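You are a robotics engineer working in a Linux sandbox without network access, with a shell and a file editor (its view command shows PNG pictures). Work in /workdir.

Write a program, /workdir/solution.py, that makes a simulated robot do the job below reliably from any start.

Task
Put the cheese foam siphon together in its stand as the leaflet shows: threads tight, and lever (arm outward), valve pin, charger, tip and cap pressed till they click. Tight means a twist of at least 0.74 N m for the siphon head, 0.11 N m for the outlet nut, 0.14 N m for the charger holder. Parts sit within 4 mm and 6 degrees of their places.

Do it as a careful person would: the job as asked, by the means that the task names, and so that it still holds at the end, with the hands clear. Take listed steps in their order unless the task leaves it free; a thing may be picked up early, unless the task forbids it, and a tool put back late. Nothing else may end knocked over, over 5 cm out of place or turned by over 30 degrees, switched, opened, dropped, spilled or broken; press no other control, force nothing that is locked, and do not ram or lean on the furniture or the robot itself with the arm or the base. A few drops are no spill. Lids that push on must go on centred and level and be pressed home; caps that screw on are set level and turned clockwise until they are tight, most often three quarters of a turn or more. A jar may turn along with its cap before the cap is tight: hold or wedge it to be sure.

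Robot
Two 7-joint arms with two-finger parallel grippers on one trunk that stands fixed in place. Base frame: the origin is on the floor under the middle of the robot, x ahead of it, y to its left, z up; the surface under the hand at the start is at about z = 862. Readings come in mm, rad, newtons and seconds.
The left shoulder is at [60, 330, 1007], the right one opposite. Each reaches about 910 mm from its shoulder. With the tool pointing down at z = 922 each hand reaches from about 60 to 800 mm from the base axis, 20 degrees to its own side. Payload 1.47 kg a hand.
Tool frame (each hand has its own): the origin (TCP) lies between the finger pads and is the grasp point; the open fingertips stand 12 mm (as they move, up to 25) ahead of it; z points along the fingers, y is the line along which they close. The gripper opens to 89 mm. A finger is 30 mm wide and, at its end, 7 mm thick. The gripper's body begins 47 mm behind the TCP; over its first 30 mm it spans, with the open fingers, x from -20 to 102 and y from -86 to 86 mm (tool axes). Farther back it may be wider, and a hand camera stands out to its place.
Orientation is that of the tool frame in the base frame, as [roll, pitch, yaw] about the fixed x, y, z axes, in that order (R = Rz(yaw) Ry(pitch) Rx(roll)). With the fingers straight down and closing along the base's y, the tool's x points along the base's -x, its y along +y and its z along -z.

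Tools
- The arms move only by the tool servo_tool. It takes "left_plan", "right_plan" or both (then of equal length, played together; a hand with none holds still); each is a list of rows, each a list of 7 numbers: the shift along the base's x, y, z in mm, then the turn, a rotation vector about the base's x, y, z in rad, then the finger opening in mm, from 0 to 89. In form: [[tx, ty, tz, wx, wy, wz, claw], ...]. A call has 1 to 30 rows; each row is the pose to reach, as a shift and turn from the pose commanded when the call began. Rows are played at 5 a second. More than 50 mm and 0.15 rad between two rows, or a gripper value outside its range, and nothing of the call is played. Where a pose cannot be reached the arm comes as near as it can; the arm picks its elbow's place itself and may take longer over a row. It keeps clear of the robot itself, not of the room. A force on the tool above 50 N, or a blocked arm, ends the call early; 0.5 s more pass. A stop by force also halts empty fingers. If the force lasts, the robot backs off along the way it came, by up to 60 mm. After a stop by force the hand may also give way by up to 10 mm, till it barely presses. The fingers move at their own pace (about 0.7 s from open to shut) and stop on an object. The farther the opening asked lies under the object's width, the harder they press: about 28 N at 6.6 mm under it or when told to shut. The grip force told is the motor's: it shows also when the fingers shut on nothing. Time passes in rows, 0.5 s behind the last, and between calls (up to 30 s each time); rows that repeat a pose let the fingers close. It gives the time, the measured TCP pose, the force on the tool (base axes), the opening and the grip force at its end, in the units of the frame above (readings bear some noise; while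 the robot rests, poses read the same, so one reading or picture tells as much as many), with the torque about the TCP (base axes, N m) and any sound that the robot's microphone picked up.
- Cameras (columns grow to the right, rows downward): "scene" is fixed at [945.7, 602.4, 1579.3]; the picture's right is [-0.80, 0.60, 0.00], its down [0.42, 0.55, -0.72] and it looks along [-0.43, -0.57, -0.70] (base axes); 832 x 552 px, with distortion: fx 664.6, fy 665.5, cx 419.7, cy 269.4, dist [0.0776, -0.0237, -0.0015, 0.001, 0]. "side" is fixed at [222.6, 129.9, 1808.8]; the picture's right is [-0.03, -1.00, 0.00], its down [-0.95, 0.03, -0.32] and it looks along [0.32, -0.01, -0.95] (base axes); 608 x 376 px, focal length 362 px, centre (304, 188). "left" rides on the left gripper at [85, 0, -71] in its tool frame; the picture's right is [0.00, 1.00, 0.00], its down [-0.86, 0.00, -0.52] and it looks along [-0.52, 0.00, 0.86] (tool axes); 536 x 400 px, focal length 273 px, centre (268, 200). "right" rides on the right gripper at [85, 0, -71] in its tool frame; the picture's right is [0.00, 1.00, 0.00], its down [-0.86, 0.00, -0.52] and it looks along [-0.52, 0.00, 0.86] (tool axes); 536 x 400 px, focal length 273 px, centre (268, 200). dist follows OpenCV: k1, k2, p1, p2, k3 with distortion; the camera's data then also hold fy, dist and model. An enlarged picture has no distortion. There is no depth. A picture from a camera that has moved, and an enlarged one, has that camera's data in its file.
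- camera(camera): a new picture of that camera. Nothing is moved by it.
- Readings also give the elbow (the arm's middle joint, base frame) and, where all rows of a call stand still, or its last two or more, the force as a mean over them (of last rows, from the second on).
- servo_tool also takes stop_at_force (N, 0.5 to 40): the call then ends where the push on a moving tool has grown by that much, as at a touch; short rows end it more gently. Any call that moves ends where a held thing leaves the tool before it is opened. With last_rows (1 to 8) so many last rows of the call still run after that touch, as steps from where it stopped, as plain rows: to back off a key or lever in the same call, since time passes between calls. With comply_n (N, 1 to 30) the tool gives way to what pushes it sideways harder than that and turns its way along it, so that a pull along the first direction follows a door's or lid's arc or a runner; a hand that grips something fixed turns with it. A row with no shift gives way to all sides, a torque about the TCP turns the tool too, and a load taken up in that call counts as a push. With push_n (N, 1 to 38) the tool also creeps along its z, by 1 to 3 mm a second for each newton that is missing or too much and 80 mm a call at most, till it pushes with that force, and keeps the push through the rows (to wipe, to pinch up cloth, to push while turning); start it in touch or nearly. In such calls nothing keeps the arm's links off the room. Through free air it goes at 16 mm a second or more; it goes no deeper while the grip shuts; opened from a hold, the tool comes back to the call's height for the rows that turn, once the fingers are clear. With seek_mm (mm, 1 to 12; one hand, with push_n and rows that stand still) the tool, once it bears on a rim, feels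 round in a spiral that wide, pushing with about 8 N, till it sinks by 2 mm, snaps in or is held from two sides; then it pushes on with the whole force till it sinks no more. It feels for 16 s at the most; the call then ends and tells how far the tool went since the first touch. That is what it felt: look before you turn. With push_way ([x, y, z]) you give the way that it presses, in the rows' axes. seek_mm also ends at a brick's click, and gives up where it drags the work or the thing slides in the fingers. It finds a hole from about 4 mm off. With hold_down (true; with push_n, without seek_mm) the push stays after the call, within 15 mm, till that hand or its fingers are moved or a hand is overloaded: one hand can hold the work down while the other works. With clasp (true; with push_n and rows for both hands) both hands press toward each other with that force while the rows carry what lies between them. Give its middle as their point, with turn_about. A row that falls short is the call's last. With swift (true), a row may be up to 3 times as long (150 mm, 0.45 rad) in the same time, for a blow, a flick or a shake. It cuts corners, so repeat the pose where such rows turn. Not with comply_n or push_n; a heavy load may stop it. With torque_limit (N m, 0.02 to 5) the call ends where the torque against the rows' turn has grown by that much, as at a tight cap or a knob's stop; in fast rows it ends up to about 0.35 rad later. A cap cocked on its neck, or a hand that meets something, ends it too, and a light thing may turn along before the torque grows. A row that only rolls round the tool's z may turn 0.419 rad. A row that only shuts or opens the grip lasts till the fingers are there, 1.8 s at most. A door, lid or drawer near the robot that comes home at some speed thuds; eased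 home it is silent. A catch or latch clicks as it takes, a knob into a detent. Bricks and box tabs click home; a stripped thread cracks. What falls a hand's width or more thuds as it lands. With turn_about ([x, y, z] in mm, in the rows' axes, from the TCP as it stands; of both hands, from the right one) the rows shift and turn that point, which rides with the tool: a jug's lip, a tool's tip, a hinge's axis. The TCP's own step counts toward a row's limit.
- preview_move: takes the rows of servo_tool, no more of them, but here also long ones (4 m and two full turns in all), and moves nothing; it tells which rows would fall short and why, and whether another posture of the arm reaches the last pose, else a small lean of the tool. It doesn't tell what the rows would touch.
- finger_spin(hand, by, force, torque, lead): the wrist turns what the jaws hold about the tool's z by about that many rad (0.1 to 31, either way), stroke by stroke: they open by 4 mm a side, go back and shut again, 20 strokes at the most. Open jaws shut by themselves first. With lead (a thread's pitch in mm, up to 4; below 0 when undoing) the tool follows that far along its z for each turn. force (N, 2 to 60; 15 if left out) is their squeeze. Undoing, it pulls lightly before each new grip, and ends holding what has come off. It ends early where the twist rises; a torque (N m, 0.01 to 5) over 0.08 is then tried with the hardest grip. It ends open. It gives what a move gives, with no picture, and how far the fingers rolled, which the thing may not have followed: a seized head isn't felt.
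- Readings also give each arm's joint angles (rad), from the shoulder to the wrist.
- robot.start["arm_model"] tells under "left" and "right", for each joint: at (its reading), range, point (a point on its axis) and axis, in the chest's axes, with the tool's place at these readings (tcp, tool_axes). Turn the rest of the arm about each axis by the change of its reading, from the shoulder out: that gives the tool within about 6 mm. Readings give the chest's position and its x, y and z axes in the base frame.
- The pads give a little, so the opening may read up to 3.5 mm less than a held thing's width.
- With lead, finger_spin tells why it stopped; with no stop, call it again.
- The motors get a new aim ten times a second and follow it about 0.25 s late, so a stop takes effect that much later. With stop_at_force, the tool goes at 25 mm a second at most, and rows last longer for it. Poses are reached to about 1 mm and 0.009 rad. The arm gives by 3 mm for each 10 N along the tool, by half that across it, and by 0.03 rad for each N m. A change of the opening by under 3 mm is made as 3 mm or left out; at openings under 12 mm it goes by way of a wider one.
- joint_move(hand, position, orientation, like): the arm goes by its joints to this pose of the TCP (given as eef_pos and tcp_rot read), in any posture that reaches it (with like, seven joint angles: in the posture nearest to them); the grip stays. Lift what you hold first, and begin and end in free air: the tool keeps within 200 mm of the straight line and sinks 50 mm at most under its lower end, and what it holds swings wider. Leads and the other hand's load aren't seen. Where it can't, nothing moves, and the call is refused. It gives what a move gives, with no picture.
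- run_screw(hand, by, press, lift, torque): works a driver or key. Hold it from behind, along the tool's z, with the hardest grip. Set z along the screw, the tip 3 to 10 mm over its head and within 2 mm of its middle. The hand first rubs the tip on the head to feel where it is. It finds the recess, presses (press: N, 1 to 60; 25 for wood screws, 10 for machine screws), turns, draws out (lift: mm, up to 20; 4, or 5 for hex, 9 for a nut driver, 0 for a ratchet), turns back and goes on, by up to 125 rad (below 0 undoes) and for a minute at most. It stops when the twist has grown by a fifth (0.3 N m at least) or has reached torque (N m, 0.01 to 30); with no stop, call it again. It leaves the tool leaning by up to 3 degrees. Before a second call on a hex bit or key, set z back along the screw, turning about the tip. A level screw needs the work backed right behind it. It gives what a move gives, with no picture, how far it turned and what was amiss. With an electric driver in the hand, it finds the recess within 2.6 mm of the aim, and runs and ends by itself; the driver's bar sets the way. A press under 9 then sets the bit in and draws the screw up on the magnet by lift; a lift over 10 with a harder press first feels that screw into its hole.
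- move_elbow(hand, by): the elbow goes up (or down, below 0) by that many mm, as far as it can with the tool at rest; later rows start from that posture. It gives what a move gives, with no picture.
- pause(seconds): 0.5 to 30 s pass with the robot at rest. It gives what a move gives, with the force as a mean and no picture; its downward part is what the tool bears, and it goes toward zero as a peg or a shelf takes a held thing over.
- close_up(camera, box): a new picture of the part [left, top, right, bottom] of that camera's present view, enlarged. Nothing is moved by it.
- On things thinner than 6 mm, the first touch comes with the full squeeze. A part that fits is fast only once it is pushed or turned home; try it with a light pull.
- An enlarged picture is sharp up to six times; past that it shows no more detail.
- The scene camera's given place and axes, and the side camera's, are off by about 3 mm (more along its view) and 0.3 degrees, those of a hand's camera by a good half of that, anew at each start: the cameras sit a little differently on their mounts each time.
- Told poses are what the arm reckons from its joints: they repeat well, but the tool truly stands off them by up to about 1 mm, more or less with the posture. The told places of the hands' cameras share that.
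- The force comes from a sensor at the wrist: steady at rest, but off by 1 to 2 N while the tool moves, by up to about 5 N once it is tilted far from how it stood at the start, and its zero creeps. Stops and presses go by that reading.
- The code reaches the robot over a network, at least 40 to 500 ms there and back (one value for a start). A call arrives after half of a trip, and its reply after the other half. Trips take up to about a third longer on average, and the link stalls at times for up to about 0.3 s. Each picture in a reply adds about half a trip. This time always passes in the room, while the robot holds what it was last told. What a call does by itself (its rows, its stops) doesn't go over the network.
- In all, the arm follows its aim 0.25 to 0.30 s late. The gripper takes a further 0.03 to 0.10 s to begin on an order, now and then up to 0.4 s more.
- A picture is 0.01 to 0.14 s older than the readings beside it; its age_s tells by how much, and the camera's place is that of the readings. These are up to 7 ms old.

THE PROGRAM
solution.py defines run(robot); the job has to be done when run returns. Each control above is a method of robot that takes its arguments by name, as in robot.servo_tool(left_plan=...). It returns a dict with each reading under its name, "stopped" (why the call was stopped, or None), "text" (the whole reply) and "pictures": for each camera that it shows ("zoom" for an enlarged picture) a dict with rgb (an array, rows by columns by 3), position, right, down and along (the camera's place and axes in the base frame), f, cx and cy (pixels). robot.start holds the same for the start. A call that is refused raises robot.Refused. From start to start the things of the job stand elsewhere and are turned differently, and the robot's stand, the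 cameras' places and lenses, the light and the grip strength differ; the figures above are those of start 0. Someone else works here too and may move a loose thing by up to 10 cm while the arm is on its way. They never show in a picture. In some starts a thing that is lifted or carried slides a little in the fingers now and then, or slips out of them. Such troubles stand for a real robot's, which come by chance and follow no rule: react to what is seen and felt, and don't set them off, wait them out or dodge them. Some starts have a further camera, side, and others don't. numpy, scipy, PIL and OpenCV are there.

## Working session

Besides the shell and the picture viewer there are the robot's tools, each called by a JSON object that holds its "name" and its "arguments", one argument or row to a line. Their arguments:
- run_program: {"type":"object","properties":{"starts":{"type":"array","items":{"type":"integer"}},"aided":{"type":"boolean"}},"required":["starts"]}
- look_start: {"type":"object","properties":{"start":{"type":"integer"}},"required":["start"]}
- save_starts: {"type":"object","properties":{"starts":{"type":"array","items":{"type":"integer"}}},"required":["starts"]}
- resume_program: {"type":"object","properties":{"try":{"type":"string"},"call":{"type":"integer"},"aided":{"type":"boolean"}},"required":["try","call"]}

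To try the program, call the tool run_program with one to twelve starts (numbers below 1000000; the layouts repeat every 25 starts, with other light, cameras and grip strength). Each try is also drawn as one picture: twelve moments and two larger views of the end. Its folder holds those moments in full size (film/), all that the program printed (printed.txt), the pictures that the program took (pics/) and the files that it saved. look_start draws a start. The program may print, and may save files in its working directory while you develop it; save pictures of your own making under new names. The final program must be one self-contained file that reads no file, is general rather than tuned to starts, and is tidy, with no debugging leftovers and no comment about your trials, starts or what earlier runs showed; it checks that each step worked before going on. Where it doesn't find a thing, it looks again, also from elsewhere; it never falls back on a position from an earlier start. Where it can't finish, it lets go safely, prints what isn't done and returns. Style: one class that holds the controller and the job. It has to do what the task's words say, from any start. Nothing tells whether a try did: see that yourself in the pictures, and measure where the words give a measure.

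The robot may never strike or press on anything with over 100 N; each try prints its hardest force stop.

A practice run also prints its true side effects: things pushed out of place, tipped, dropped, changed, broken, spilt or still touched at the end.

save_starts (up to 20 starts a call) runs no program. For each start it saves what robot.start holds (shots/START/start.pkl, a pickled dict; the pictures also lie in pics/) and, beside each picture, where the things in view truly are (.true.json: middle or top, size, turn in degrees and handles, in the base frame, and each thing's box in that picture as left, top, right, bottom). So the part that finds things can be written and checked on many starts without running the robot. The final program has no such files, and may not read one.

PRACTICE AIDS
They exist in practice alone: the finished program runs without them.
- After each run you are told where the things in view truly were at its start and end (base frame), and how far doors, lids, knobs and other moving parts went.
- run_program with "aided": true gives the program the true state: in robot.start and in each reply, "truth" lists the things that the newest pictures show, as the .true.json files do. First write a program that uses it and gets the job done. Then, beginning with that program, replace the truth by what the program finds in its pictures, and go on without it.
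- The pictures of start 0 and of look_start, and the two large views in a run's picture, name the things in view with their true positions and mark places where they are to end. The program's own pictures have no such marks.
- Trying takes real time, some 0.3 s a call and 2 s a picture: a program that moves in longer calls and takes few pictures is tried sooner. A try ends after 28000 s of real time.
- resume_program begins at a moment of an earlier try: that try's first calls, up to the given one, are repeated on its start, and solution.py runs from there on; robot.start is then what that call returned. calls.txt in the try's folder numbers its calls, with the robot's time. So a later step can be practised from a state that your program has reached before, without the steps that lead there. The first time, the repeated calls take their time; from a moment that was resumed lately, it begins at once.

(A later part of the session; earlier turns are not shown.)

```bash
cd /workdir; cat src/4_fit.py src/5_find.py
```

```text
    # ------------------------------------------------------------------ fitting shapes to pictures

    @staticmethod
    def pieces(name):
        return [(profile, shift(foot) @ turn(Y, lean))
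                for profile, foot, lean in COMPOUNDS.get(name, [(name, (0, 0, 0), 0)])]

    def skin(self, name):
        """Samples all over a thing: (place, tangent, both sides' normals), length, crease or not, and colour."""
        if ("skin", name) in self.cache:
            return self.cache["skin", name]
        step = max(self.extent(name)[1] / 14, 1.0)
        facet = turn(Z, np.pi / FACETS)[:3, :3]
        samples = []
        for profile, local in self.pieces(name):
            corners = np.array([(r, 0, z) for r, z, _ in PROFILES[profile]], float)
            colours = [colour for _, _, colour in PROFILES[profile][:-1]]
            sides = np.diff(corners, axis=0)
            normals = unit(np.cross(Y, sides))
            section = []
            for i, (corner, side, normal) in enumerate(zip(corners, sides, normals)):
                count = int(np.ceil(size(side) / step))
                section += [((corner + side * (k + 0.5) / count, unit(side), facet @ normal, normal @ facet),
                             size(side) / count, False, colours[i] or "") for k in range(count)]
                crease = dot(normals[i - 1], normal) < 0.85 or colours[i - 1] != colours[i]
                section.append(((corner, Y, normals[i - 1], normal), 2 * np.pi * corner[0] / FACETS, crease, ""))
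            for spin in local @ turn(Z, circle(FACETS)):
                samples += [(np.dot(frame, spin[:3, :3].T) + np.outer((1, 0, 0, 0), place(spin)), *rest)
                            for frame, *rest in section if rest[0] > 0]
        for low, high, colour in BOXES.get(name, []):
            middle, half = np.add(high, low) / 2, np.subtract(high, low) / 2
            for (way, one, two), a, b in itertools.product(((X, Y, Z), (Y, Z, X), (Z, X, Y)), (1, -1), (1, -1)):
                for along in np.arange(step / 4 - half @ way, half @ way, step / 2):
                    spot = middle + along * way + half * a * one
                    samples += [((spot + half * b * two, way, a * one, b * two), step / 2, True, ""),
                                ((spot + half * b * two * 0.6, way, a * one, a * one), step / 2, False, colour)]
        self.cache["skin", name] = [np.array(column) for column in zip(*samples)]
        return self.cache["skin", name]

    def extent(self, name):
        """A thing's middle, in its own frame, and how far it reaches from there."""
        if ("extent", name) not in self.cache:
            balls = self.balls(name)
            middle = ((balls[:, :3] - balls[:, 3:]).min(0) + (balls[:, :3] + balls[:, 3:]).max(0)) / 2
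            middle = np.where(abs(middle) < 2, 0, middle)
            self.cache["extent", name] = middle, (size(balls[:, :3] - middle) + balls[:, 3]).max()
        return self.cache["extent", name]

    def hidden(self, points, eye, things):
        """Whether one of the things (name: pose) stands between each point and the eye."""
        covered = np.zeros(len(points), bool)
        for name, pose in things.items():
            middle, reach = self.extent(name)
            behind = points + unit(points - eye) * reach
            if not self.balls_cut(behind, eye, np.array([(*carry(pose, middle), reach + 4)])).any():
                continue
            for low, high, _ in BOXES.get(name, []):
                covered |= boxes_cut(carry(inverse(pose), points), carry(inverse(pose), eye), np.array([(low, high)]))
            for profile, local in self.pieces(name):
                into = inverse(pose @ local)
                covered |= profile_cut(carry(into, points), carry(into, eye), PROFILES[profile])
        return covered

    def outline(self, name, pose, eye):
        """The thing's edges as seen from the eye, in its own frame: places, tangents, normals and weights."""
        frames, lengths, creases, _ = self.skin(name)
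        eye = carry(inverse(pose), eye)
        facing = dot(frames[:, 2:], eye - frames[:, :1]) > 0
        rim = facing[:, 0] != facing[:, 1]
        chosen = np.flatnonzero(rim | (facing[:, 0] & creases))
        normals = unit(frames[:, 2] + frames[:, 3])
        chosen = chosen[~self.hidden(frames[chosen, 0] + 0.2 * normals[chosen], eye, {name: np.eye(4)})]
        return frames[chosen, 0], frames[chosen, 1], normals[chosen], (lengths * (0.4 + 0.6 * rim))[chosen]

    @staticmethod
    def slopes(view):
        """Per pixel: how steeply the colour changes (1 is a faint edge), and the doubled direction of that."""
        if "slopes" not in view:
            shade = np.log(view["rgb"].astype(np.float32) + 15)
            light = shade.mean(2, keepdims=True)
            layers = np.dstack([cv2.GaussianBlur(light, (0, 0), 0.9), 2 * cv2.GaussianBlur(shade - light, (0, 0), 1.5)])
            across, down = (cv2.Sobel(layers, -1, *order, scale=1 / 8) for order in ((1, 0), (0, 1)))
            xx, yy, xy = dot(across, across), dot(down, down), dot(across, down)
            steep = np.sqrt(xx + yy) + 1e-6
            faint = 0.008 + 2 * np.median(steep)
            view["slopes"] = np.dstack([steep / faint, (xx - yy) / steep ** 2, 2 * xy / steep ** 2])
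        return view["slopes"]

    def edges_near(self, view, pixels, normals, span):
        """The clearest edges along each normal: how many pixels off they lie, and how clear they are (0 to 1)."""
        steps = np.arange(-span, span + 1)
        slopes = self.sample(self.slopes(view), pixels[:, None] + steps[:, None] * normals[:, None])
        steep = slopes[..., 0]
        before, here, after = steep[:, :-2], steep[:, 1:-1], steep[:, 2:]
        aligned = dot(slopes[:, 1:-1, 1:], heading(2 * bearing(normals))[:, None, :2])
        clarity = (here > before) * (here >= after) * here ** 2 / (here ** 2 + 1) * np.clip(2.5 * aligned - 1.3, 0, 1)
        offsets = steps[1:-1] + 0.5 * (before - after) / np.minimum(before + after - 2 * here, -1e-3)
        best = np.argsort(-clarity * (1 - 0.4 * abs(steps[1:-1]) / span), 1)[:, :6]
        return np.take_along_axis(offsets, best, 1), np.take_along_axis(clarity, best, 1)

    def levers(self, view, points, normals, pivot):
        """How many pixels the points go along their normals for a shift and for a turn about the pivot."""
        pull = np.stack([dot(self.project(view, points + 0.01 * way) - self.project(view, points), normals)
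                         for way in (X, Y, Z)], -1) / 0.01
        return np.c_[pull, np.cross(points - pivot, pull)]

    def match(self, view, edges_at, pose, middle, spread):
        """Move a shape onto the view's edges, within the spread; returns a sighting or None."""
        total, sighting, start = np.zeros(6), None, pose
        for share, tries in ((1.0, 40), (0.3, 16), (0.0, 1)):
            own, tangents, weights = edges_at(pose)
            if len(own) < 15:
                return None
            points, weights = carry(pose, own), weights / weights.sum()
            pixels = self.project(view, points)
            normals = unit(self.project(view, carry(pose, own + 0.01 * tangents)) - pixels)[:, ::-1] * (1, -1)
            levers = self.levers(view, points, normals, carry(pose, middle)) @ spread
            fine = max(0.2 * view["focal"] / size(points.mean(0) - place(view["pose"])), 1.0)
            play = share * np.sqrt(weights @ dot(levers, levers))
            offsets, clarity = self.edges_near(view, pixels, normals, int(min(2.5 * play + 4 * fine + 2, 110)))
            moves = share * np.random.default_rng(0).normal(size=(tries, 6)) * (np.arange(tries) > 0)[:, None]
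            for width in np.geomspace(max(0.35 * play, 1.5 * fine), fine, 8):
                misses = offsets - (moves @ levers.T)[..., None]
                trust = clarity / (1 + (misses / width) ** 2) ** 2
                nearest = trust.argmax(-1)[..., None]
                trust, misses = (np.take_along_axis(a, nearest, -1)[..., 0] for a in (trust, misses))
                targets = dot(pixels, normals) + moves @ levers.T + misses
                weighted = levers.T * (30 * weights * trust / width ** 2)[:, None]
                moves += np.linalg.solve(weighted @ levers + np.eye(6),
                                         weighted @ misses[..., None] - (total + moves)[..., None])[..., 0]
            best = np.argmax(trust @ weights - 0.004 * dot(total + moves, total + moves))
            total += moves[best]
            pose = displaced(start, middle, spread @ total)
            sighting = {"view": view, "pose": pose, "points": own, "normals": normals, "targets": targets[best],
                        "weights": 30 * weights * trust[best] / fine ** 2, "score": trust[best] @ weights}
        return sighting

    def sight(self, view, group, spread):
        """Find a rigid group of things (name: pose) in the view; the sighting tells the pose of the first."""
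        first, pose = next(iter(group.items()))
        within = {name: inverse(pose) @ own for name, own in group.items()}
        others = {name: own for name, own in self.scene().items() if name not in group}
        eye = place(view["pose"])
        shown = []

        def edges_at(guess):
            found, things = [], {name: guess @ local for name, local in within.items()}
            for name, local in within.items():
                points, tangents, normals, weights = self.outline(name, things[name], eye)
                outside = carry(things[name], points + 0.3 * normals)
                rest = {other: own for other, own in {**others, **things}.items() if other != name}
                seen = self.in_sight(view, outside) & ~self.hidden(outside, eye, rest)
                found.append((carry(local, points), tangents @ local[:3, :3].T, weights, seen))
            points, tangents, weights, seen = (np.concatenate(column) for column in zip(*found))
            shown.append(weights[seen].sum() / weights.sum())
            return points[seen], tangents[seen], weights[seen]

        sighting = self.match(view, edges_at, pose, self.extent(first)[0], spread)
        return dict(sighting or {"score": 0.0, "pose": pose}, name=first, shown=shown[-1])

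    def scene(self):
        """The poses of all things, those in the hands included."""
        carried = {load[0]: self.tool(hand) @ load[1] for hand, load in self.held.items() if load}
        return {**self.poses, **carried}

    def middle(self, name, pose=None):
        return carry(self.poses[name] if pose is None else pose, self.extent(name)[0])

    def bottom(self, name, pose):
        return carry(pose, self.skin(name)[0][:, 0])[:, 2].min()

    # ------------------------------------------------------------------ finding things

    def tint(self, view, colour):
        """Per pixel: how much it looks like this colour (0 to 1)."""
        if colour not in view:
            ratio = cv2.GaussianBlur(view["rgb"].astype(np.float32), (0, 0), 0.9) / self.mat_colour[view["camera"]]
            usual, spread = np.float32(COLOURS[colour])
            off = (np.log(ratio + 0.08) @ SHADES.T - usual) / spread
            view[colour] = 1 / (1 + dot(off, off) ** 3)
        return view[colour]

    def ridges(self, view, slack):
        """For eight directions: how clear an edge of that direction is within slack pixels."""
        if ("ridges", slack) not in view:
            slopes = self.slopes(view)
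            steep = slopes[..., 0]
            crest = np.clip(3 * steep / cv2.dilate(steep, np.ones((3, 3))) - 2, 0, 1) * steep ** 2 / (steep ** 2 + 2)
            reach = cv2.getStructuringElement(cv2.MORPH_ELLIPSE, (2 * slack + 1,) * 2)
            view["ridges", slack] = np.stack([cv2.blur(cv2.dilate(
                crest * np.clip(2.5 * slopes[..., 1:] @ np.float32(way[:2]) - 1.2, 0, 1), reach), (3, 3))
                .astype(np.float16) for way in heading(circle(8))])
        return view["ridges", slack]

    def sketch(self, name, pose, eye):
        """A few points of a thing as seen from about there: on its edges (with tangents), faces and around it."""
        middle, reach = self.extent(name)
        way = carry(inverse(pose), eye) - middle
        key = name, tuple(np.round(5 * unit(way))), round(2 * np.log(size(way)))
        if key not in self.cache:
            points, tangents, normals, weights = self.outline(name, pose, eye)
            frames, lengths, _, colours = self.skin(name)
            facing = dot(frames[:, 2], unit(middle + way - frames[:, 0]))
            faces = np.flatnonzero((colours != "") & (facing > np.where(colours == "mirror", 0.8, 0.35)))
            faces = faces[evenly(lengths[faces] * facing[faces], 90)]
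            faces = faces[~self.hidden(frames[faces, 0] + 0.3 * frames[faces, 2], middle + way, {name: np.eye(4)})]
            edges, faces = evenly(weights, 60), faces[::1 + len(faces) // 40]
            rays = unit(points[edges] - middle - way)
            aside = unit(np.cross(rays, tangents[edges]))
            around = points[edges] + aside * np.sign(dot(aside, normals[edges]))[:, None] * (2.5 + reach / 20)
            around = around[~self.hidden(around + 2 * reach * rays, middle + way, {name: np.eye(4)})]
            self.cache[key] = points[edges], tangents[edges], frames[faces, 0], colours[faces], around
        return self.cache[key]

    def likeness(self, view, name, pose, offsets):
        """How well the view's colours suit the thing at the pose, shifted by each of the offsets (0 to 1)."""
        _, _, faces, colours, _ = self.sketch(name, pose, place(view["pose"]))
        pixels = self.project(view, carry(pose, faces) + offsets[:, None])
        return sum((self.sample(self.tint(view, colour), pixels[:, colours == colour]).sum(1)
                    for colour in set(colours)), np.zeros(len(offsets))) / max(len(faces), 1)

    def rests(self, name, odd=False):
        """The ways in which a thing usually lies on a level top, or all the other ways."""
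        if name == "leaflet":
            return turn(Z, bearing(axis(self.mat, 0)) + np.arange(-0.36, 0.37, 0.04)) @ turn(Y, LEAFLET_LEAN)
        if name == "lever":
            roll, pitch = grid(circle(12), (-1, -0.5, 0, 0.5, 1)) if odd else ([np.pi / 2, -np.pi / 2], 0.09)
            tilts = turn(Y, pitch) @ turn(X, roll)
        elif odd:
            tilts = turn(Y, np.array([0, 0.12, 0.38, 0.5, 0.62, 1]) * np.pi)
        else:
            tilts = turn(Y, [0 if name in STANDING else np.pi / 2])
        found = []
        for tilt in tilts:
            level = shift(-carry(tilt, self.extent(name)[0])) @ tilt
            level[2, 3] -= self.bottom(name, level)
            round_about = abs(tilt[2, 2]) > 0.999 and name not in ("head", "lever", "block")
            found += list(turn(Z, circle(1 if round_about else 48 if name == "block" else 24)) @ level)
        return found

    def guesses(self, view, name, near=None, odd=False, off_mat=False):
        """Rough poses of a thing that suit the view, best first; near is a point and a distance."""
        middle, reach = self.extent(name)
        eye, step = place(view["pose"]), np.clip(reach / 8, 2, 5)
        spots = self.mat_spots(step, 130)
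        x, y, _ = carry(inverse(self.mat), spots).T
        if near:
            wanted = size((spots - near[0])[:, :2]) < near[1]
        elif name == "leaflet":
            wanted = x > MAT_HALF[0] - 20
        else:
            wanted = ((self.mat_margin(spots) < -8) == off_mat) & (x > -MAT_HALF[0] - 8)
        rests = self.rests(name, odd)
        scale = view["focal"] / (eye[2] - MAT_Z)
        own = np.max([self.tint(view, colour) for colour in set(self.skin(name)[3]) - {""}], 0)
        middles = spots + carry(rests[len(rests) // 2], middle)
        pixels = np.round(self.project(view, middles)).astype(int)
        wanted &= ((pixels >= 0) & (pixels < own.shape[::-1])).all(1)
        wanted[wanted] = cv2.blur(own, (int(1.2 * min(reach, 70) * scale) | 1,) * 2).T[tuple(pixels[wanted].T)] > 0.1
        wanted[wanted] = ~self.hidden(middles[wanted] + 4 * Z, eye, {n: p for n, p in self.poses.items() if n != name})
        spots, cells = spots[wanted], (x // 90 * 100 + y // 90)[wanted]
        ridges = self.ridges(view, int(np.clip(round(0.6 * step * scale), 1, 8)))
        found = []
        for cell, rest in itertools.product(set(cells), rests):
            centre = spots[cells == cell].mean(0)
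            pose, offsets = shift(centre) @ rest, spots[cells == cell] - centre
            colour = self.likeness(view, name, pose, offsets)
            offsets, colour = offsets[colour > 0.3], colour[colour > 0.3]
            if not len(offsets):
                continue
            points, tangents, _, _, around = self.sketch(name, pose, eye)
            alike = self.sample(own, self.project(view, carry(pose, around) + offsets[:, None])).mean(1)
            along = self.project(view, carry(pose, points + tangents)) - self.project(view, carry(pose, points))
            ways = np.round((bearing(along) + np.pi / 2) * 8 / np.pi).astype(int) % 8
            pixels = np.round(self.project(view, carry(pose, points) + offsets[:, None])).astype(int)
            inside = np.clip(pixels, 0, np.array(ridges.shape[:0:-1]) - 1)
            edges = np.where((pixels == inside).all(-1), ridges[ways, inside[..., 1], inside[..., 0]], 0.2)
            scores = edges.mean(1) * colour * (1 - (0.4 if odd else 0.8) * alike)
            found += [(scores[i], offsets[i], pose) for i in np.argsort(-scores)[:4]]
        found.sort(key=lambda guess: -guess[0])
        return [(score, shift(offset) @ pose) for score, offset, pose in found[:400] if score > 0.08]

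    def bunches(self, name, guesses):
        """The guesses sorted by place: for each place its best score and a few clearly different poses."""
        bunches = []
        for score, pose in guesses:
            apart = [size(self.middle(name, pose) - self.middle(name, poses[0])) for _, poses in bunches]
            if min(apart, default=np.inf) > 0.5 * self.extent(name)[1] + 4:
                bunches.append((score, [pose]))
                continue
            poses = bunches[np.argmin(apart)][1]
            if all(size(twist(pose, other)) > 0.4 or size(place(pose) - place(other)) > 9 for other in poses[:12]):
                poses.append(pose)
        return bunches

    def judge(self, view, name, pose):
        """Fit a loose thing to the view from a rough pose; the sighting's worth counts edges and colours."""
        ray = unit(self.middle(name, pose) - place(view["pose"]))
        tilt = 0.015 if abs(pose[2, 2]) > 0.999 or name == "leaflet" else 0.12
        spread = np.diag([2.5, 2.5, 2.5, tilt, tilt, min(4 / self.extent(name)[1], 0.14)])
        spread[:3, :3] += 3 * np.outer(ray, ray)
        sighting = self.sight(view, {name: pose}, spread)
        colour = 1 if name == "bottle" else self.likeness(view, name, sighting["pose"], np.zeros((1, 3)))[0]
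        edges = sighting["score"] / (0.55 if name in FAINT else 0.72) * min(sighting["shown"] / 0.6, 1)
        return dict(sighting, edges=edges, worth=edges * min(colour / 0.7, 1), view=view)

    def settled(self, name, pose, eye):
        """The pose, laid level and onto the table, the mat or the block where it is nearly so."""
        up = pose[2, :3]
        rests = [(-0.135, np.sign(up[1]), -0.045)] if name == "lever" else [up * Z, up * (X + Y)]
        for rest in unit(np.array(rests)):
            if rest @ up > 0.988:
                pose = displaced(pose, self.extent(name)[0], np.r_[0, 0, 0, np.cross(pose[:3, :3] @ rest, Z)])
        ray, points = self.middle(name, pose) - eye, carry(pose, self.skin(name)[0][:, 0])
        ground = np.maximum(self.floor(self.middle(name, pose)), self.block_top(points, 4) * (name in PARTS[1:]))
        gap = (points[:, 2] - ground).min()
        way = Z + 8 * unit(ray)[2] * unit(ray)
        return shift(-gap * way / way[2]) @ pose if gap < 1 + size(ray) / 70 and name != "leaflet" else pose

    def clashes(self, name, pose):
        """Whether a thing at this pose would lie partly inside another one."""
        own = self.balls_at(name, pose)[::3]
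        others = [self.balls_at(*thing) for thing in self.poses.items() if thing[0] not in (name, "leaflet")]
        return any(np.mean((size(own[:, None, :3] - balls[:, :3]) < balls[:, 3]).any(1)) > 0.2 for balls in others)

    def note(self, sighting, needed):
        """Keep the pose of a sighted thing if the sighting is worth that much; returns it if so."""
        if sighting["worth"] < needed:
            return None
        name = sighting["name"]
        pose = self.settled(name, sighting["pose"], place(sighting["view"]["pose"]))
        if self.clashes(name, pose):
            return None
        self.poses[name] = pose
        return sighting

    def close_look(self, camera, name, pose):
        return self.shoot(camera, self.middle(name, pose), self.extent(name)[1] + 12)

    def best_fit(self, view, name, poses):
        best = max((self.judge(view, name, pose) for pose in poses), key=WORTH)
        return max(best, self.judge(view, name, best["pose"]), key=WORTH)

    def find(self, name, views, **where):
        """Search the views for a thing; returns the best sighting of it on enlarged pictures."""
        leads = [(score, view["camera"], poses) for view in views
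                 for score, poses in self.bunches(name, self.guesses(view, name, **where))]
        best = {"name": name, "worth": 0.0}
        for _, camera, poses in sorted(leads, key=lambda lead: -lead[0])[:6]:
            if best["worth"] < SURE:
                view = self.close_look(camera, name, poses[0])
                best = max(best, self.best_fit(view, name, poses[:12 if where.get("odd") else 5]), key=WORTH)
        return best

    def look_again(self, hand, name, pose):
        """Fit a thing anew from where the hand is, there or (if it was known) near by; returns the sighting or None."""
        view = self.close_look(hand, name, pose)
        best = self.best_fit(view, name, [pose])
        best["worth"] = max(best["worth"], best["edges"] - 0.15)
        if best["worth"] < SURE and name in PARTS[1:]:
            guesses = self.guesses(view, name, (self.middle(name, pose), 14), odd=True)
            for _, poses in self.bunches(name, guesses)[:2]:
                best = max(best, self.best_fit(view, name, poses[:12]), key=WORTH)
        if best["worth"] >= LIKELY or name not in self.poses:
            return self.note(best, LIKELY)
        across = np.cross(self.middle(name, best["pose"]) - self.middle(name), axis(view["pose"]))
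        stayed = size(across) < 4 and size(twist(pose, best["pose"])) < 0.2
        return (stayed and self.note(best, POSSIBLE)
                or self.note(self.find(name, [self.scan(hand)], near=(place(pose), 160)), LIKELY))

    def examine(self, name, pose):
        """Look from near at what may be the thing; tells whether it is."""
        point = self.middle(name, pose)
        hand = min(self.free_hands(), key=lambda hand: size(self.shoulder[hand] - point))
        self.park(OTHER[hand])
        return self.overlook(hand, point, 200 + 1.5 * self.extent(name)[1]) and self.look_again(hand, name, pose)

    def free_hands(self):
        return [hand for hand in HANDS if not self.held[hand]]

    def survey(self, along, across, height):
        """Views of the mat by the free hands from these places."""
        views = []
        for hand in self.free_hands()[:2 if across else 1]:
            point = carry(self.mat, np.array([along, across * np.sign(self.shoulder[hand][1]), 0]))
            if not views and size((place(self.tool(OTHER[hand])) - point)[:2]) < 250:
                self.park(OTHER[hand])
            if self.overlook(hand, point, height):
                views.append(self.scan(hand))
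        return views

    def hunt(self, names):
        """Look over the mat from one place after another till these things are found; tells whether they are."""
        for name in names:
            self.poses.pop(name, None)
        decoys = {name: [] for name in names}
        for overlook in OVERLOOKS:
            views, doubts = self.survey(*overlook), []
            for name in names:
                if name not in self.poses:
                    doubts.append(self.find(name, views))
                    self.note(doubts[-1], SURE if len(names) > 1 else np.inf)
            for odd, off_mat in itertools.product((False, True), repeat=2):
                doubts += [self.find(name, views, odd=odd, off_mat=off_mat) for name in names
                           if name in PARTS[1:] and name not in self.poses
                           and 0 < odd + off_mat < 2 + (overlook != OVERLOOKS[0])
                           and max(doubt["worth"] for doubt in doubts if doubt["name"] == name) < 1]
            for doubt in sorted(doubts, key=WORTH, reverse=True):
                name = doubt["name"]
                if name in self.poses or doubt["worth"] < LIKELY / 2:
                    continue
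                spot = self.middle(name, doubt["pose"])
                if sum(size(spot - decoy) < 20 for decoy in decoys[name]) < 2 and not self.examine(name, doubt["pose"]):
                    decoys[name].append(spot)
            if all(name in self.poses for name in names):
                return True
        return False

    def locate(self, name):
        """Tells whether a thing's place is known, after looking for it if need be."""
        if name in self.lost and name not in self.poses:
            self.examine(name, self.lost[name])
        self.lost.pop(name, None)
        if name not in self.poses and not self.hunt([name]):
            return False
        if self.at_block(name):
            for thing in ("block", name):
                self.examine(thing, self.poses[thing])
        return True

    def at_block(self, name):
        """Whether a part lies on the drying block or so near that a finger hardly fits between."""
        return name != "stand" and self.block_top(self.balls_at(name, self.poses[name])[:, :3], -20).any()

    def find_leaflet(self):
        """Find the leaflet behind the mat, so as to keep clear of it."""
        point = carry(self.mat, np.array([MAT_HALF[0] + 110, 0, 110]))
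        aside, elevation, roll = grid((-0.3, -0.15, 0, 0.15, 0.3), (0.6, 0.75, 0.9), (0, np.pi))
        for hand in HANDS:
            tools = self.aim(hand, point, bearing(-axis(self.mat, 0)) + aside, elevation, 450, roll, 0.15 + 0 * roll)
            self.park(OTHER[hand])
            if (self.reach(hand, tools, 3 * abs(aside), room=20) is not None
                    and self.note(self.find("leaflet", [self.scan(hand)]), LIKELY)):
                return

    def calibrate(self, hand):
        """See the stand with the hand turned in several ways, to learn how the camera sits on its mount."""
        azimuth, elevation, roll = grid(circle(12), (0.9, 1.15, 1.4), circle(12))
        rows, values = [np.c_[np.eye(3) / 4, np.zeros((3, 3))], 2 * np.eye(6)[5:]], [np.zeros(3), [2 * MAT_Z]]
        tools = []
        for _ in range(4):
            choices = self.aim(hand, self.middle("stand"), azimuth, elevation, 215, roll, 0.12 + 0 * roll)
            alike = sum((np.exp(np.sum(choices[:, :3, :3] * tool[:3, :3], (1, 2)) - 1) for tool in tools), 0 * roll)
            before = place(self.poses["stand"])
            sighting = (self.reach(hand, choices, alike, room=20) is not None
                        and self.look_again(hand, "stand", self.poses["stand"]))
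            if not sighting:
                break
            if tools and size(place(self.poses["stand"]) - before) > 15:
                self.calibrate(hand)
                return
            tools.append(self.tool(hand))
            rows.append(np.c_[-tools[-1][:3, :3], np.eye(3)])
            values.append(place(sighting["pose"]))
        if tools:
            solution = np.linalg.lstsq(np.vstack(rows), np.concatenate(values), rcond=None)[0]
            self.mount_error[hand] = self.mount_error[hand] + solution[:3]
            self.poses["stand"] = shift(solution[3:])
```

```bash
cd /workdir; cat src/6_take.py
```

```text
    # ------------------------------------------------------------------ taking and setting down

    def grips(self, name, pose):
        """The ways to take a thing at this pose: tool poses, widths, costs, and kinds (below 0: can't set it in)."""
        found = []
        pitch, side, share, spin = grid(np.arange(-11, 13), np.arange(-2, 3), (1, 0.6), circle(36))
        lean = pitch * np.pi / 12
        for handle, (height, width, deepest, aside, bare) in enumerate(HANDLES[name]):
            foot, slant = LEVER_AXES[handle] if name == "lever" else (0 * Z, 0)
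            shaft = pose @ shift(foot) @ turn(Y, slant) @ shift(height * Z)
            upright = shaft[2, 2]
            if bare is None:
                shaft = shaft @ turn(Z, bearing(shaft[2])) @ turn(X, np.pi / 2)
            level = 0 if abs(shaft[2, 2]) > 0.95 else bearing(shaft[2])
            offset = np.choose(side + 2, (-12.5, -aside, 0, aside, 12.5))
            frames = shaft @ turn(Z, level + spin) @ turn(Y, lean) @ turn(X, np.pi) @ shift(offset, 0, 0)
            corners = carry(frames, np.array([(x, y * (width / 2 + 9), 0) for x in (-15.5, 15.5) for y in (-1, 1)]))
            ground = np.maximum(self.floor(corners), self.block_top(corners, -1))
            room = (corners[..., 2] - ground - 0.7).min(-1) / np.maximum(-frames[:, 2, 2], 0.01)
            depth = np.minimum(room, deepest) * share
            tools = frames @ shift(0, 0, depth - tip_ahead(width))
            lowest = height - depth * np.cos(lean) - offset * np.sin(lean) - 16 * abs(np.sin(lean))
            cost = 2 * (1 - depth / deepest) + 0.15 * abs(side) ** 3 + np.maximum(2.5 - depth, 0)
            usable = (depth > 1.2) & (frames[:, 2, 2] < 0.01)
            setting = ((bare is not None and lowest >= bare) & (abs(side) < 2) & (depth > 0.35 * deepest)
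                       & (abs(pitch) < 8))
            if bare is None:
                usable &= (abs(upright) < 0.5) & (abs(np.cos(spin)) > 0.85) & (abs(pitch) < 8)
                cost += 2 + 3 * abs(np.sin(spin))
            elif name == "bottle":
                usable &= lowest > 124 if handle else abs(pitch) > 3
                cost += handle * (1 + 9 * (upright < 0.5))
            elif name == "lever":
                setting &= (side * pitch > 0) & (abs(pitch) > 4) & (abs(np.sin(2 * (level + spin))) < 0.6)
                cost += 0.5 * np.minimum(abs(abs(pitch) - 6), 3) + (side * pitch <= 0)
            elif name in STANDING:
                cost += 1.5 * abs(lean) * max(upright, 0)
            if name == "lever" and usable.any():
                usable[usable] = self.hand_clearance(tools[usable], width + 3, self.balls_at(name, pose)) > 0
            for failed in self.misses:
                cost += 3 * (size(place(tools - failed)) < 8) * (np.sum((tools * failed)[:, :3, :3], (1, 2)) > 2.8)
            found.append((tools, width + 0 * cost, np.where(usable, cost, np.inf),
                          np.where(setting, 1, -1) * (120 * handle + 5 * (pitch + 11) + side + 3)))
        return [np.concatenate(column) for column in zip(*found)]

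    def seat(self, name):
        parent, spot, angle, _ = SEATS[name]
        return self.poses[parent] @ shift(spot) @ turn(Z, angle)

    def ways_in(self, name, within):
        """Routes that bring a part, held so, down onto its seat, and the options to rate them with."""
        seat = self.seat(name)
        spins = turn(Z, bearing(axis(seat, 0)) + circle(24))
        routes = shift(0, 0, (SEATS[name][3] + 40, 0)) @ (shift(place(seat)) @ spins @ inverse(within))[:, None]
        beneath = [other for other in self.built if size(place(self.poses[other] - seat)[:2]) < 5]
        return routes, {"opening": WIDTHS[name] + 8, "room": 0.5, "ignore": (name, SEATS[name][0], *beneath)}

    def gaps(self, spots, name, pose):
        """How far each spot (rows) is from each ball (columns) of a thing, seen from above, and the balls' heights."""
        balls = self.balls_at(name, pose)
        return size(spots[:, None, :2] - balls[:, :2]) - balls[:, 3], balls[:, 2] - MAT_Z

    def spans(self, spots):
        """How far the spots are from the nearer and from the farther shoulder."""
        return np.sort([size((spots - self.shoulder[hand])[:, :2]) for hand in HANDS], 0)

    def free_spots(self, name):
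        """A few roomy spots for a thing within easy reach, and their costs."""
        reach = min(self.extent(name)[1], 45)
        spots = self.mat_spots(15, -55)
        things = [thing for thing in {**self.poses, "siphon": shift(self.site)}.items() if thing[0] != name]
        things += [("stand", shift(point)) for point in self.lane[1::2]]
        gaps, heights = (np.hstack(column) for column in zip(*(self.gaps(spots, *thing) for thing in things)))
        near, far = self.spans(spots)
        costs = (4 * np.exp((reach - gaps) / (15 + 0.4 * np.minimum(heights, 140))).max(1)
                 + 20 * (gaps.min(1) < reach + 8)
                 + (np.maximum(far - 600, 0) + abs(np.clip(near, 330, 520) - near)) / 80)
        chosen = []
        for i in np.argsort(costs):
            if len(chosen) < 5 and all(size(spots[i] - spots[chosen]) > 55):
                chosen.append(i)
        return spots[chosen], costs[chosen]

    def ways_down(self, name, within):
        """Routes that lay a thing, held so, on a free spot of the mat, and the options to rate them with."""
        spots, costs = self.free_spots(name)
        sides = within if name == "lever" else within @ turn(Z, bearing(within[1]) + np.array([0.5, -0.5]) * np.pi)
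        level = np.array(self.rests(name)[::24]) @ inverse(sides)
        lying, tilts = list(level), [0, 0]
        for tool in level[level[:, 2, 2] > -0.5]:       # too flat for the hand: the thing is left to topple
            tilts.append(np.arccos(max(-tool[2, 2], -1)) - 0.9)
            tool = displaced(tool, carry(within, self.extent(name)[0]),
                             np.r_[0, 0, 0, tilts[-1] * unit(np.cross(Z, axis(tool) + 0.001 * axis(tool, 0)))])
            lying.append(shift(-self.bottom(name, tool @ within) * Z) @ tool)
        spot, spin, way = grid(range(len(spots)), circle(12), range(len(lying)))
        tools = shift(spots[spot]) @ turn(Z, spin) @ np.array(lying)[way]
        return shift(0, 0, (50, 0)) @ tools[:, None], {
            "costs": costs[spot] + 6 * np.array(tilts)[way] + 3 * (way > 1), "opening": WIDTHS[name] + 11, "room": 2,
            "ignore": (name,)}

    def plan_pick(self, name, onward):
        """The best way to take a loose thing, counting the onward routes: (cost, hand, grip, gap to the fingers)."""
        pose = self.poses[name]
        tools, widths, costs, kinds = self.grips(name, pose)
        allowed = np.isfinite(costs) & ((kinds > 0) | (onward == self.ways_down))
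        best, later = (np.inf, None, None, None), {}
        for (gap, room, extra), width, hand in itertools.product(((16, 1.5, 0), (7, 0.5, 1.5), (6, -2.5, 9)),
                                                                 np.unique(widths), HANDS):
            chosen = np.flatnonzero(allowed & (widths == width) & (costs + extra < best[0]))
            if not len(chosen):
                continue
            routes, opening = tools[chosen, None] @ shift(0, 0, (-55, -20, 0)), min(width + gap, 89)
            for cost, i, _ in self.foresee(hand, routes, {name} - {"lever"}, costs=costs[chosen] + extra,
                                           opening=opening, room=room, grasp=(name, width)):
                if cost > best[0]:
                    break
                key = hand, kinds[chosen[i]]
                if key not in later:
                    ways, options = onward(name, inverse(tools[chosen[i]]) @ pose)
                    later[key] = self.effort(hand, ways, **options)
                if cost + later[key] < best[0]:
                    best = cost + later[key], hand, chosen[i], gap
        return best

    def pick(self, name, hand, index, gap):
        """Take a loose part by the planned grip; tells whether the hand has it."""
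        tools, widths, _, _ = self.grips(name, self.poses[name])
        goal, width = tools[index], widths[index]
        self.park(OTHER[hand])
        self.nudge(hand, claw=width + gap)
        if self.reach(hand, (goal @ shift(0, 0, (-55, 0)))[None], ignore=(name,), room=-6) is None:
            self.misses.append(goal)
            return False
        shaded = any(size(self.middle(name) - spot) < 5 for spot in self.unclear)
        if not self.look_again(hand, name, self.poses[name]) and not shaded:
            self.unclear.append(self.middle(name))
            self.lost[name] = self.poses.pop(name)
            return False
        tools, _, costs, _ = self.grips(name, self.poses[name])
        if size(place(tools[index] - goal)) > 12 or size(twist(goal, tools[index])) > 0.35 or costs[index] > 99:
            return False
        goal = tools[index]
        for back, pace in ((25, 5), (3, 5), (0, 1.5)):
            if self.slide(hand, goal @ shift(0, 0, -back), pace=pace, stop_at_force=6)["stopped"]:
                break
        if size(place(self.tool(hand) - goal)) < 3:
            self.nudge(hand, claw=SQUASHED.get(name, 0))
        if abs(self.opening(hand) - SQUASHED.get(name, width) + 1) > 3:
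            self.misses.append(goal)
            self.nudge(hand, claw=width + gap)
            self.nudge(hand, -55 * axis(goal))
            self.lost[name] = self.poses.pop(name)
            return False
        self.held[hand] = name, inverse(self.tool(hand)) @ self.poses.pop(name)
        self.gripped[hand] = self.opening(hand)
        self.nudge(hand, 14 * Z if name == "stand" else 60 * unit(2 * Z - axis(goal)), pace=10)
        return self.holds(hand)

    def holds(self, hand):
        """Whether the hand still has its part as it took it; one that has slipped is set free and forgotten."""
        if self.held[hand] and (self.opening(hand) < self.gripped[hand] - 4 or self.state[hand + "_grasp_force"] < 1):
            (name, within), self.held[hand] = self.held[hand], None
            print(f"The {name} has slipped from the fingers.")
            pose = self.tool(hand) @ within
            self.lost[name] = shift((MAT_Z - self.bottom(name, pose)) * Z) @ pose
            self.nudge(hand, claw=self.gripped[hand] + 8)
            self.nudge(hand, -45 * axis(self.tool(hand)), pace=15)
        return bool(self.held[hand])

    def let_go(self, hand, back=45, slip=(0, 0, 0)):
        """Stop pushing, open the fingers a little, slip them off that way if one is given, and draw the hand back."""
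        if size(place(self.tool(hand)) - self.aimed[hand]) > 2:
            self.nudge(hand, place(self.tool(hand)) - self.aimed[hand], pace=4)
        tool, width = self.tool(hand), self.opening(hand)
        if self.held[hand]:
            name, within = self.held[hand]
            self.poses[name], self.held[hand], width = tool @ within, None, max(width, WIDTHS[name])
        if np.any(slip):
            self.nudge(hand, claw=width + 6)
            self.nudge(hand, slip, pace=4, stop_at_force=4)
        self.nudge(hand, claw=width + 11)
        self.nudge(hand, -back * axis(tool), pace=15)

    def put_down(self, hand):
        """Lay what the hand holds on a free spot, turned so that it is easy to take again; tells whether it did."""
        name, within = self.held[hand]
        routes, options = self.ways_down(name, within)
        self.park(OTHER[hand])
        if name == PARTS[len(self.built)]:
            costs = np.full(len(routes), np.inf)
            for _, index, _ in list({plan[1]: plan for plan in self.rank(hand, routes, **options)}.values())[:16]:
                self.poses[name] = routes[index, -1] @ within
                costs[index] = min(self.plan_pick(name, self.ways_in)[0], 50)
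                del self.poses[name]
                if costs[index] < EASY_PICK / 2:
                    break
            options["costs"] = costs
        index = self.reach(hand, routes, **options)
        if index is None:
            return False
        self.slide(hand, shift(8 * Z) @ routes[index, -1], pace=5, stop_at_force=4)
        self.slide(hand, shift(-3 * Z) @ routes[index, -1], pace=1.5, stop_at_force=3)
        self.let_go(hand)
        self.poses[name] = routes[index, -1] @ within
        toppling = min(size(rest[2, :3] - self.poses[name][2, :3]) for rest in self.rests(name)) > 0.1
        if toppling and name in (*STANDING, "lever"):
            self.hunt([name])
        return True

    def relay(self, name):
        """Move a loose thing to a free spot; tells whether it did."""
        for _ in range(6):
            if any(self.held.values()) or not self.locate(name):
                return False
            _, hand, index, gap = self.plan_pick(name, self.ways_down)
            if hand is None:
                return False
            if self.pick(name, hand, index, gap) and self.put_down(hand):
                return True
        return False

    def make_room(self, name):
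        """Move the nearest loose part away from a thing; tells whether it did."""
        gaps = {other: self.gaps(self.middle(name)[None], other, self.poses[other])[0].min()
                for other in PARTS[1:] if other in self.poses and other not in (name, *self.built)}
        return any(self.relay(other) for other in sorted(gaps, key=gaps.get)
                   if gaps[other] < self.extent(name)[1] + (70 if other == "bottle" else 25))

    def fetch(self, name):
        """Get a part into a hand, by a grip that can set it in; returns the hand, or None."""
        moves = 0
        for _ in range(12):
            if any(self.held.values()) or not self.locate(name):
                return None
            cost, hand, index, gap = self.plan_pick(name, self.ways_in)
            if moves < 4 and cost > EASY_PICK * (1 + moves):
                if not self.relay(name) and hand is None and self.locate(name):
                    self.make_room(name)
                moves += 1
                continue
            if hand is None:
                return None
            if name == "lever":
                self.face(hand, inverse(self.grips(name, self.poses[name])[0][index]) @ self.poses[name])
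            if self.pick(name, hand, index, gap):
                return hand
        return None
```

```bash
cd /workdir; cat src/7_set.py
```

```text
    # ------------------------------------------------------------------ setting parts in

    def adjust(self, sightings, priors):
        """The poses that suit all sightings at once, from priors (name: pose, spread); each view may be a bit off."""
        views = list({id(sighting["view"]) for sighting in sightings})
        count = 6 * len(priors) + 3 * len(views)
        normal, pull = np.eye(count), np.zeros(count)
        for sighting in sightings:
            name, view, seen = sighting["name"], sighting["view"], sighting["pose"]
            pose, spread = priors[name]
            points, pivot = carry(seen, sighting["points"]), self.middle(name, seen)
            levers = self.levers(view, points, sighting["normals"], pivot)
            misses = (sighting["targets"] - dot(self.project(view, points), sighting["normals"])
                      + levers @ np.r_[pivot - self.middle(name, pose), twist(pose, seen)])
            rows = np.zeros((len(points), count))
            rows[:, 6 * list(priors).index(name) + np.arange(6)] = levers @ spread
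            rows[:, 6 * len(priors) + 3 * views.index(id(view)) + np.arange(3)] = 0.8 * levers[:, :3]
            normal += rows.T * sighting["weights"] @ rows
            pull += rows.T * sighting["weights"] @ misses
        moves = np.linalg.solve(normal, pull)
        return {name: displaced(pose, self.extent(name)[0], spread @ moves[6 * i:6 * i + 6])
                for i, (name, (pose, spread)) in enumerate(priors.items())}

    def move_built(self, name, pose):
        """Note that this built part has the pose, and that the others have gone along."""
        change = pose @ inverse(self.poses[name])
        for other in self.built:
            self.poses[other] = change @ self.poses[other]

    def measure(self, name, pose, spread, views):
        """Fit the siphon and a part at about this pose to the views; returns the part's pose and whether each shows."""
        parent = SEATS[name][0]
        priors = {parent: (self.poses[parent], np.diag([2, 2, 1, 0.004, 0.004, 0.06 * (parent == "head")])),
                  name: (pose, spread)}
        scores = []
        for share in (1.0, 0.35):
            built = {other: self.poses[other] for other in (parent, *self.built[-5:]) if other != name}
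            self.shown_at(name, pose)
            pairs = [[self.sight(view, group, np.diag([0.6] * 3 + [0] * 3) + share * priors[first][1])
                      for first, group in ((parent, built), (name, {name: pose}))] for view in views]
            scores = [[sighting["score"] for sighting in pair] for pair in pairs]
            poses = self.adjust([sighting for pair in pairs for sighting in pair if sighting["score"] > 0.25], priors)
            self.move_built(parent, poses[parent])
            pose = poses[name]
        self.shown_at(name, pose)
        return pose, np.sort(scores, 0)[-2:].mean(0) > 0.25

    def shown_at(self, name, pose):
        """Note the pose of a part, in a hand or not."""
        for hand, load in self.held.items():
            if load and load[0] == name:
                self.held[hand] = name, inverse(self.tool(hand)) @ pose
                return
        self.poses[name] = pose

    def observe(self, hand, name, point, radius, earlier):
        """A view of a part and its seat by this hand's camera, from another side than the earlier views; or None."""
        scene = self.scene()
        azimuth, elevation = grid(circle(18), (0.3, 0.55, 0.8))
        sides = 2.5 * sum(np.cos(azimuth - bearing(place(view["pose"]) - point)) ** 4 for view in earlier) + 0 * azimuth
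        for i, eye in enumerate(point + 190 * heading(azimuth, elevation)):
            for thing in (name, SEATS[name][0]):
                points = carry(scene[thing], self.sketch(thing, scene[thing], eye)[0])
                points = points[np.argsort(size(points - point))[:30]]
                others = {other: scene[other] for other in (name, *self.built) if other != thing}
                sides[i] += 3 * np.mean(self.hand_cut(points, eye, self.stance(OTHER[hand]))
                                        | self.hidden(points, eye, others))
            sides[i] += 0.7 * (self.mat_margin(point + (point - eye) * (point[2] - MAT_Z) / (eye[2] - point[2])) < 20)
        side, distance, roll, rise = grid(np.arange(len(sides)), (175, 235), circle(8), (0.05, 0.3))
        tools = self.aim(hand, point, azimuth[side], elevation[side], distance, roll, rise)
        if self.opening(hand) < 80:
            self.nudge(hand, claw=89)
        if self.reach(hand, tools, sides[side] + distance / 100, room=14) is None:
            return None
        return self.shoot(hand, point, radius)

    def gather(self, hand, name, point, radius, views, count):
        """Add so many views by this hand's camera to the views."""
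        for _ in range(count):
            view = self.observe(hand, name, point, radius, views)
            views = views + [view] * (view is not None)
        return views

    def offset(self, name, pose):
        """The shift and the turn that would bring a part from this pose onto its seat."""
        seat = self.seat(name)
        rotation = twist(pose, seat) if name == "lever" else np.cross(axis(pose), Z)
        return place(seat) - place(pose), rotation

    def seated(self, name, pose):
        """A part's pose on its seat, turned about the upright as in this pose."""
        return shift(place(self.seat(name))) @ turn(Z, bearing(axis(pose, 0)))

    def steer(self, hand, off, **options):
        """Bring the held part in line with its seat, but for this shift."""
        name, within = self.held[hand]
        pose = self.tool(hand) @ within
        by, rotation = self.offset(name, pose)
        goal = displaced(pose, np.zeros(3), np.r_[by + off, rotation]) @ inverse(within)
        return self.slide(hand, goal, **options)

    def height(self, hand):
        """How far the held part is above its seat."""
        name, within = self.held[hand]
        return -self.offset(name, self.tool(hand) @ within)[0][2]

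    def measure_held(self, hand, views):
        """See how the held part sits in the fingers and over its seat; tells whether the siphon and the part show."""
        name, within = self.held[hand]
        narrowing = self.opening(hand) / WIDTHS[name] if name in SQUASHED else 1
        squash = inverse(within) @ np.diag([1, narrowing, 1, 1]) @ within
        axes = np.kron(np.eye(2), self.tool(hand)[:3, :3])
        spreads = [axes @ np.diag([2.5 * play, 1, 2.5 * play, 0.03, 0.1 * play, 0.03]) @ axes.T for play in (1, 3)]
        sinks = np.arange(0, np.clip(self.height(hand) - SEATS[name][3], 1, 0.6 * self.extent(name)[1]), 5)
        starts = shift(0, 0, -sinks) @ self.tool(hand) @ within @ squash
        scores = [np.mean([self.sight(view, {name: start}, spreads[0])["score"] for view in views]) for start in starts]
        for spread in spreads:
            pose, shown = self.measure(name, starts[np.argmax(scores - 0.07 * (sinks > 0))], spread, views)
            self.held[hand] = name, inverse(self.tool(hand)) @ pose @ inverse(squash) if shown[1] else within
            if shown[1]:
                break
        return shown

    def line_up(self, hand):
        """Bring the held part just over its seat, and see to it that it is in line; tells whether it is."""
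        name, within = self.held[hand]
        depth = SEATS[name][3]
        by, rotation = self.offset(name, self.scene()[name])
        if size(by[:2]) > 12 or size(rotation) > 0.15:
            routes, options = self.ways_in(name, within)
            self.park(OTHER[hand])
            if name == "lever":
                routes, options["room"] = routes[:1], -2
            if self.reach(hand, routes, **options) is None:
                return False
        hover = 40 if name == "bottle" else 12
        if self.steer(hand, (depth + hover) * Z, pace=6, stop_at_force=5)["stopped"]:
            self.nudge(hand, 8 * Z)
        if not self.holds(hand):
            return False
        point, radius = place(self.seat(name)) + (depth + hover - 2) * Z, max(WIDTHS[name] / 2 + hover + 6, 34)
        views = self.gather(OTHER[hand], name, point, radius, [self.shoot(hand, point, radius)], 2)
        siphon_shows, part_shows = self.measure_held(hand, views)
        if not siphon_shows:
            self.nudge(hand, 30 * Z)
            self.park(hand)
            self.find_siphon()
        elif part_shows and size(self.offset(name, self.scene()[name])[1]) < 0.15:
            return not self.steer(hand, (depth + 3) * Z, pace=4, stop_at_force=5)["stopped"] and self.holds(hand)
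        return False

    def lower(self, hand):
        """Ease the held part into its seat, trying to each side if it meets the rim; tells whether it is in."""
        name = self.held[hand][0]
        end = 3.5 if name in ("sieve", "gasket") else 0
        for aside in 1.3 * np.r_[[0 * Z], heading(2 * circle(5))]:
            self.steer(hand, aside + self.height(hand) * Z, pace=1, stop_at_force=5)
            self.nudge(hand, (end - self.height(hand)) * Z, pace=1.3, stop_at_force=7 if name in CLICKING[1:] else 4)
            if not self.holds(hand):
                break
            if self.height(hand) < np.clip(SEATS[name][3] - 2.5, end + 2, 10):
                return True
            self.nudge(hand, 4 * Z)
        return False

    def find_siphon(self):
        """Look for the stand anew; what is built has gone along with it."""
        name = "tower" if "bottle" in self.built else "stand"
        built = {part: self.poses.pop(part) for part in self.built}
        moved = shift(place(self.poses.pop(name) - built["stand"]) * (X + Y)) if self.hunt([name]) else np.eye(4)
        self.poses.update({part: moved @ pose for part, pose in built.items()})
        self.site = place(self.poses["stand"])

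    def set_in(self, hand):
        """Set the held part into its seat and let it go; tells whether it is there, having fallen in or not."""
        name = self.held[hand][0]
        self.clicks = 0
        for _ in range(3):
            if self.line_up(hand) and self.lower(hand):
                if name in CLICKING[1:]:
                    self.nudge(hand, -(self.height(hand) + 4) * Z, pace=1, stop_at_force=25)
                self.let_go(hand, slip=-16 * axis(self.seat(name) @ turn(Y, ARM_SLANT)) * (name == "lever"))
                self.poses[name] = self.seated(name, self.poses[name])
                self.built.append(name)
                return True
            self.nudge(hand, 10 * Z)
            if not self.holds(hand):
                self.nudge(hand, 30 * Z)
                return self.fell_in(name)
        self.nudge(hand, SEATS[name][3] * Z)
        self.put_down(hand)
        return False

    def sits(self, name):
        """See from two sides whether a built part is in its place; one that is gone gives None and is forgotten."""
        pose, (middle, reach) = self.poses[name], self.extent(name)
        hand = max(HANDS, key=lambda hand: size(place(self.tool(hand) - pose)))
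        self.park(OTHER[hand])
        views = self.gather(hand, name, carry(pose, middle), max(reach + 12, 34), [], 2)
        spread = np.diag([1, 1, 3, 0.05, 0.05, 0.08])
        if name == "lever":
            pose = max(pose @ turn(Z, np.arange(-9, 10) * 0.14),
                       key=lambda guess: sum(self.sight(view, {name: guess}, spread)["score"] for view in views))
        seen, shown = self.measure(name, pose, spread, views)
        by, rotation = self.offset(name, seen)
        if not shown[1] or by[2] > 2.6:
            self.built.remove(name)
            del self.poses[name]
            return None
        self.poses[name] = self.seated(name, seen)
        return bool(size(by) < 3.5 and size(rotation) < 0.1)

    def fell_in(self, name):
        """See whether a part that is missing has fallen into its seat."""
        self.poses[name] = self.seat(name)
        self.built.append(name)
        return self.sits(name) is not None
```

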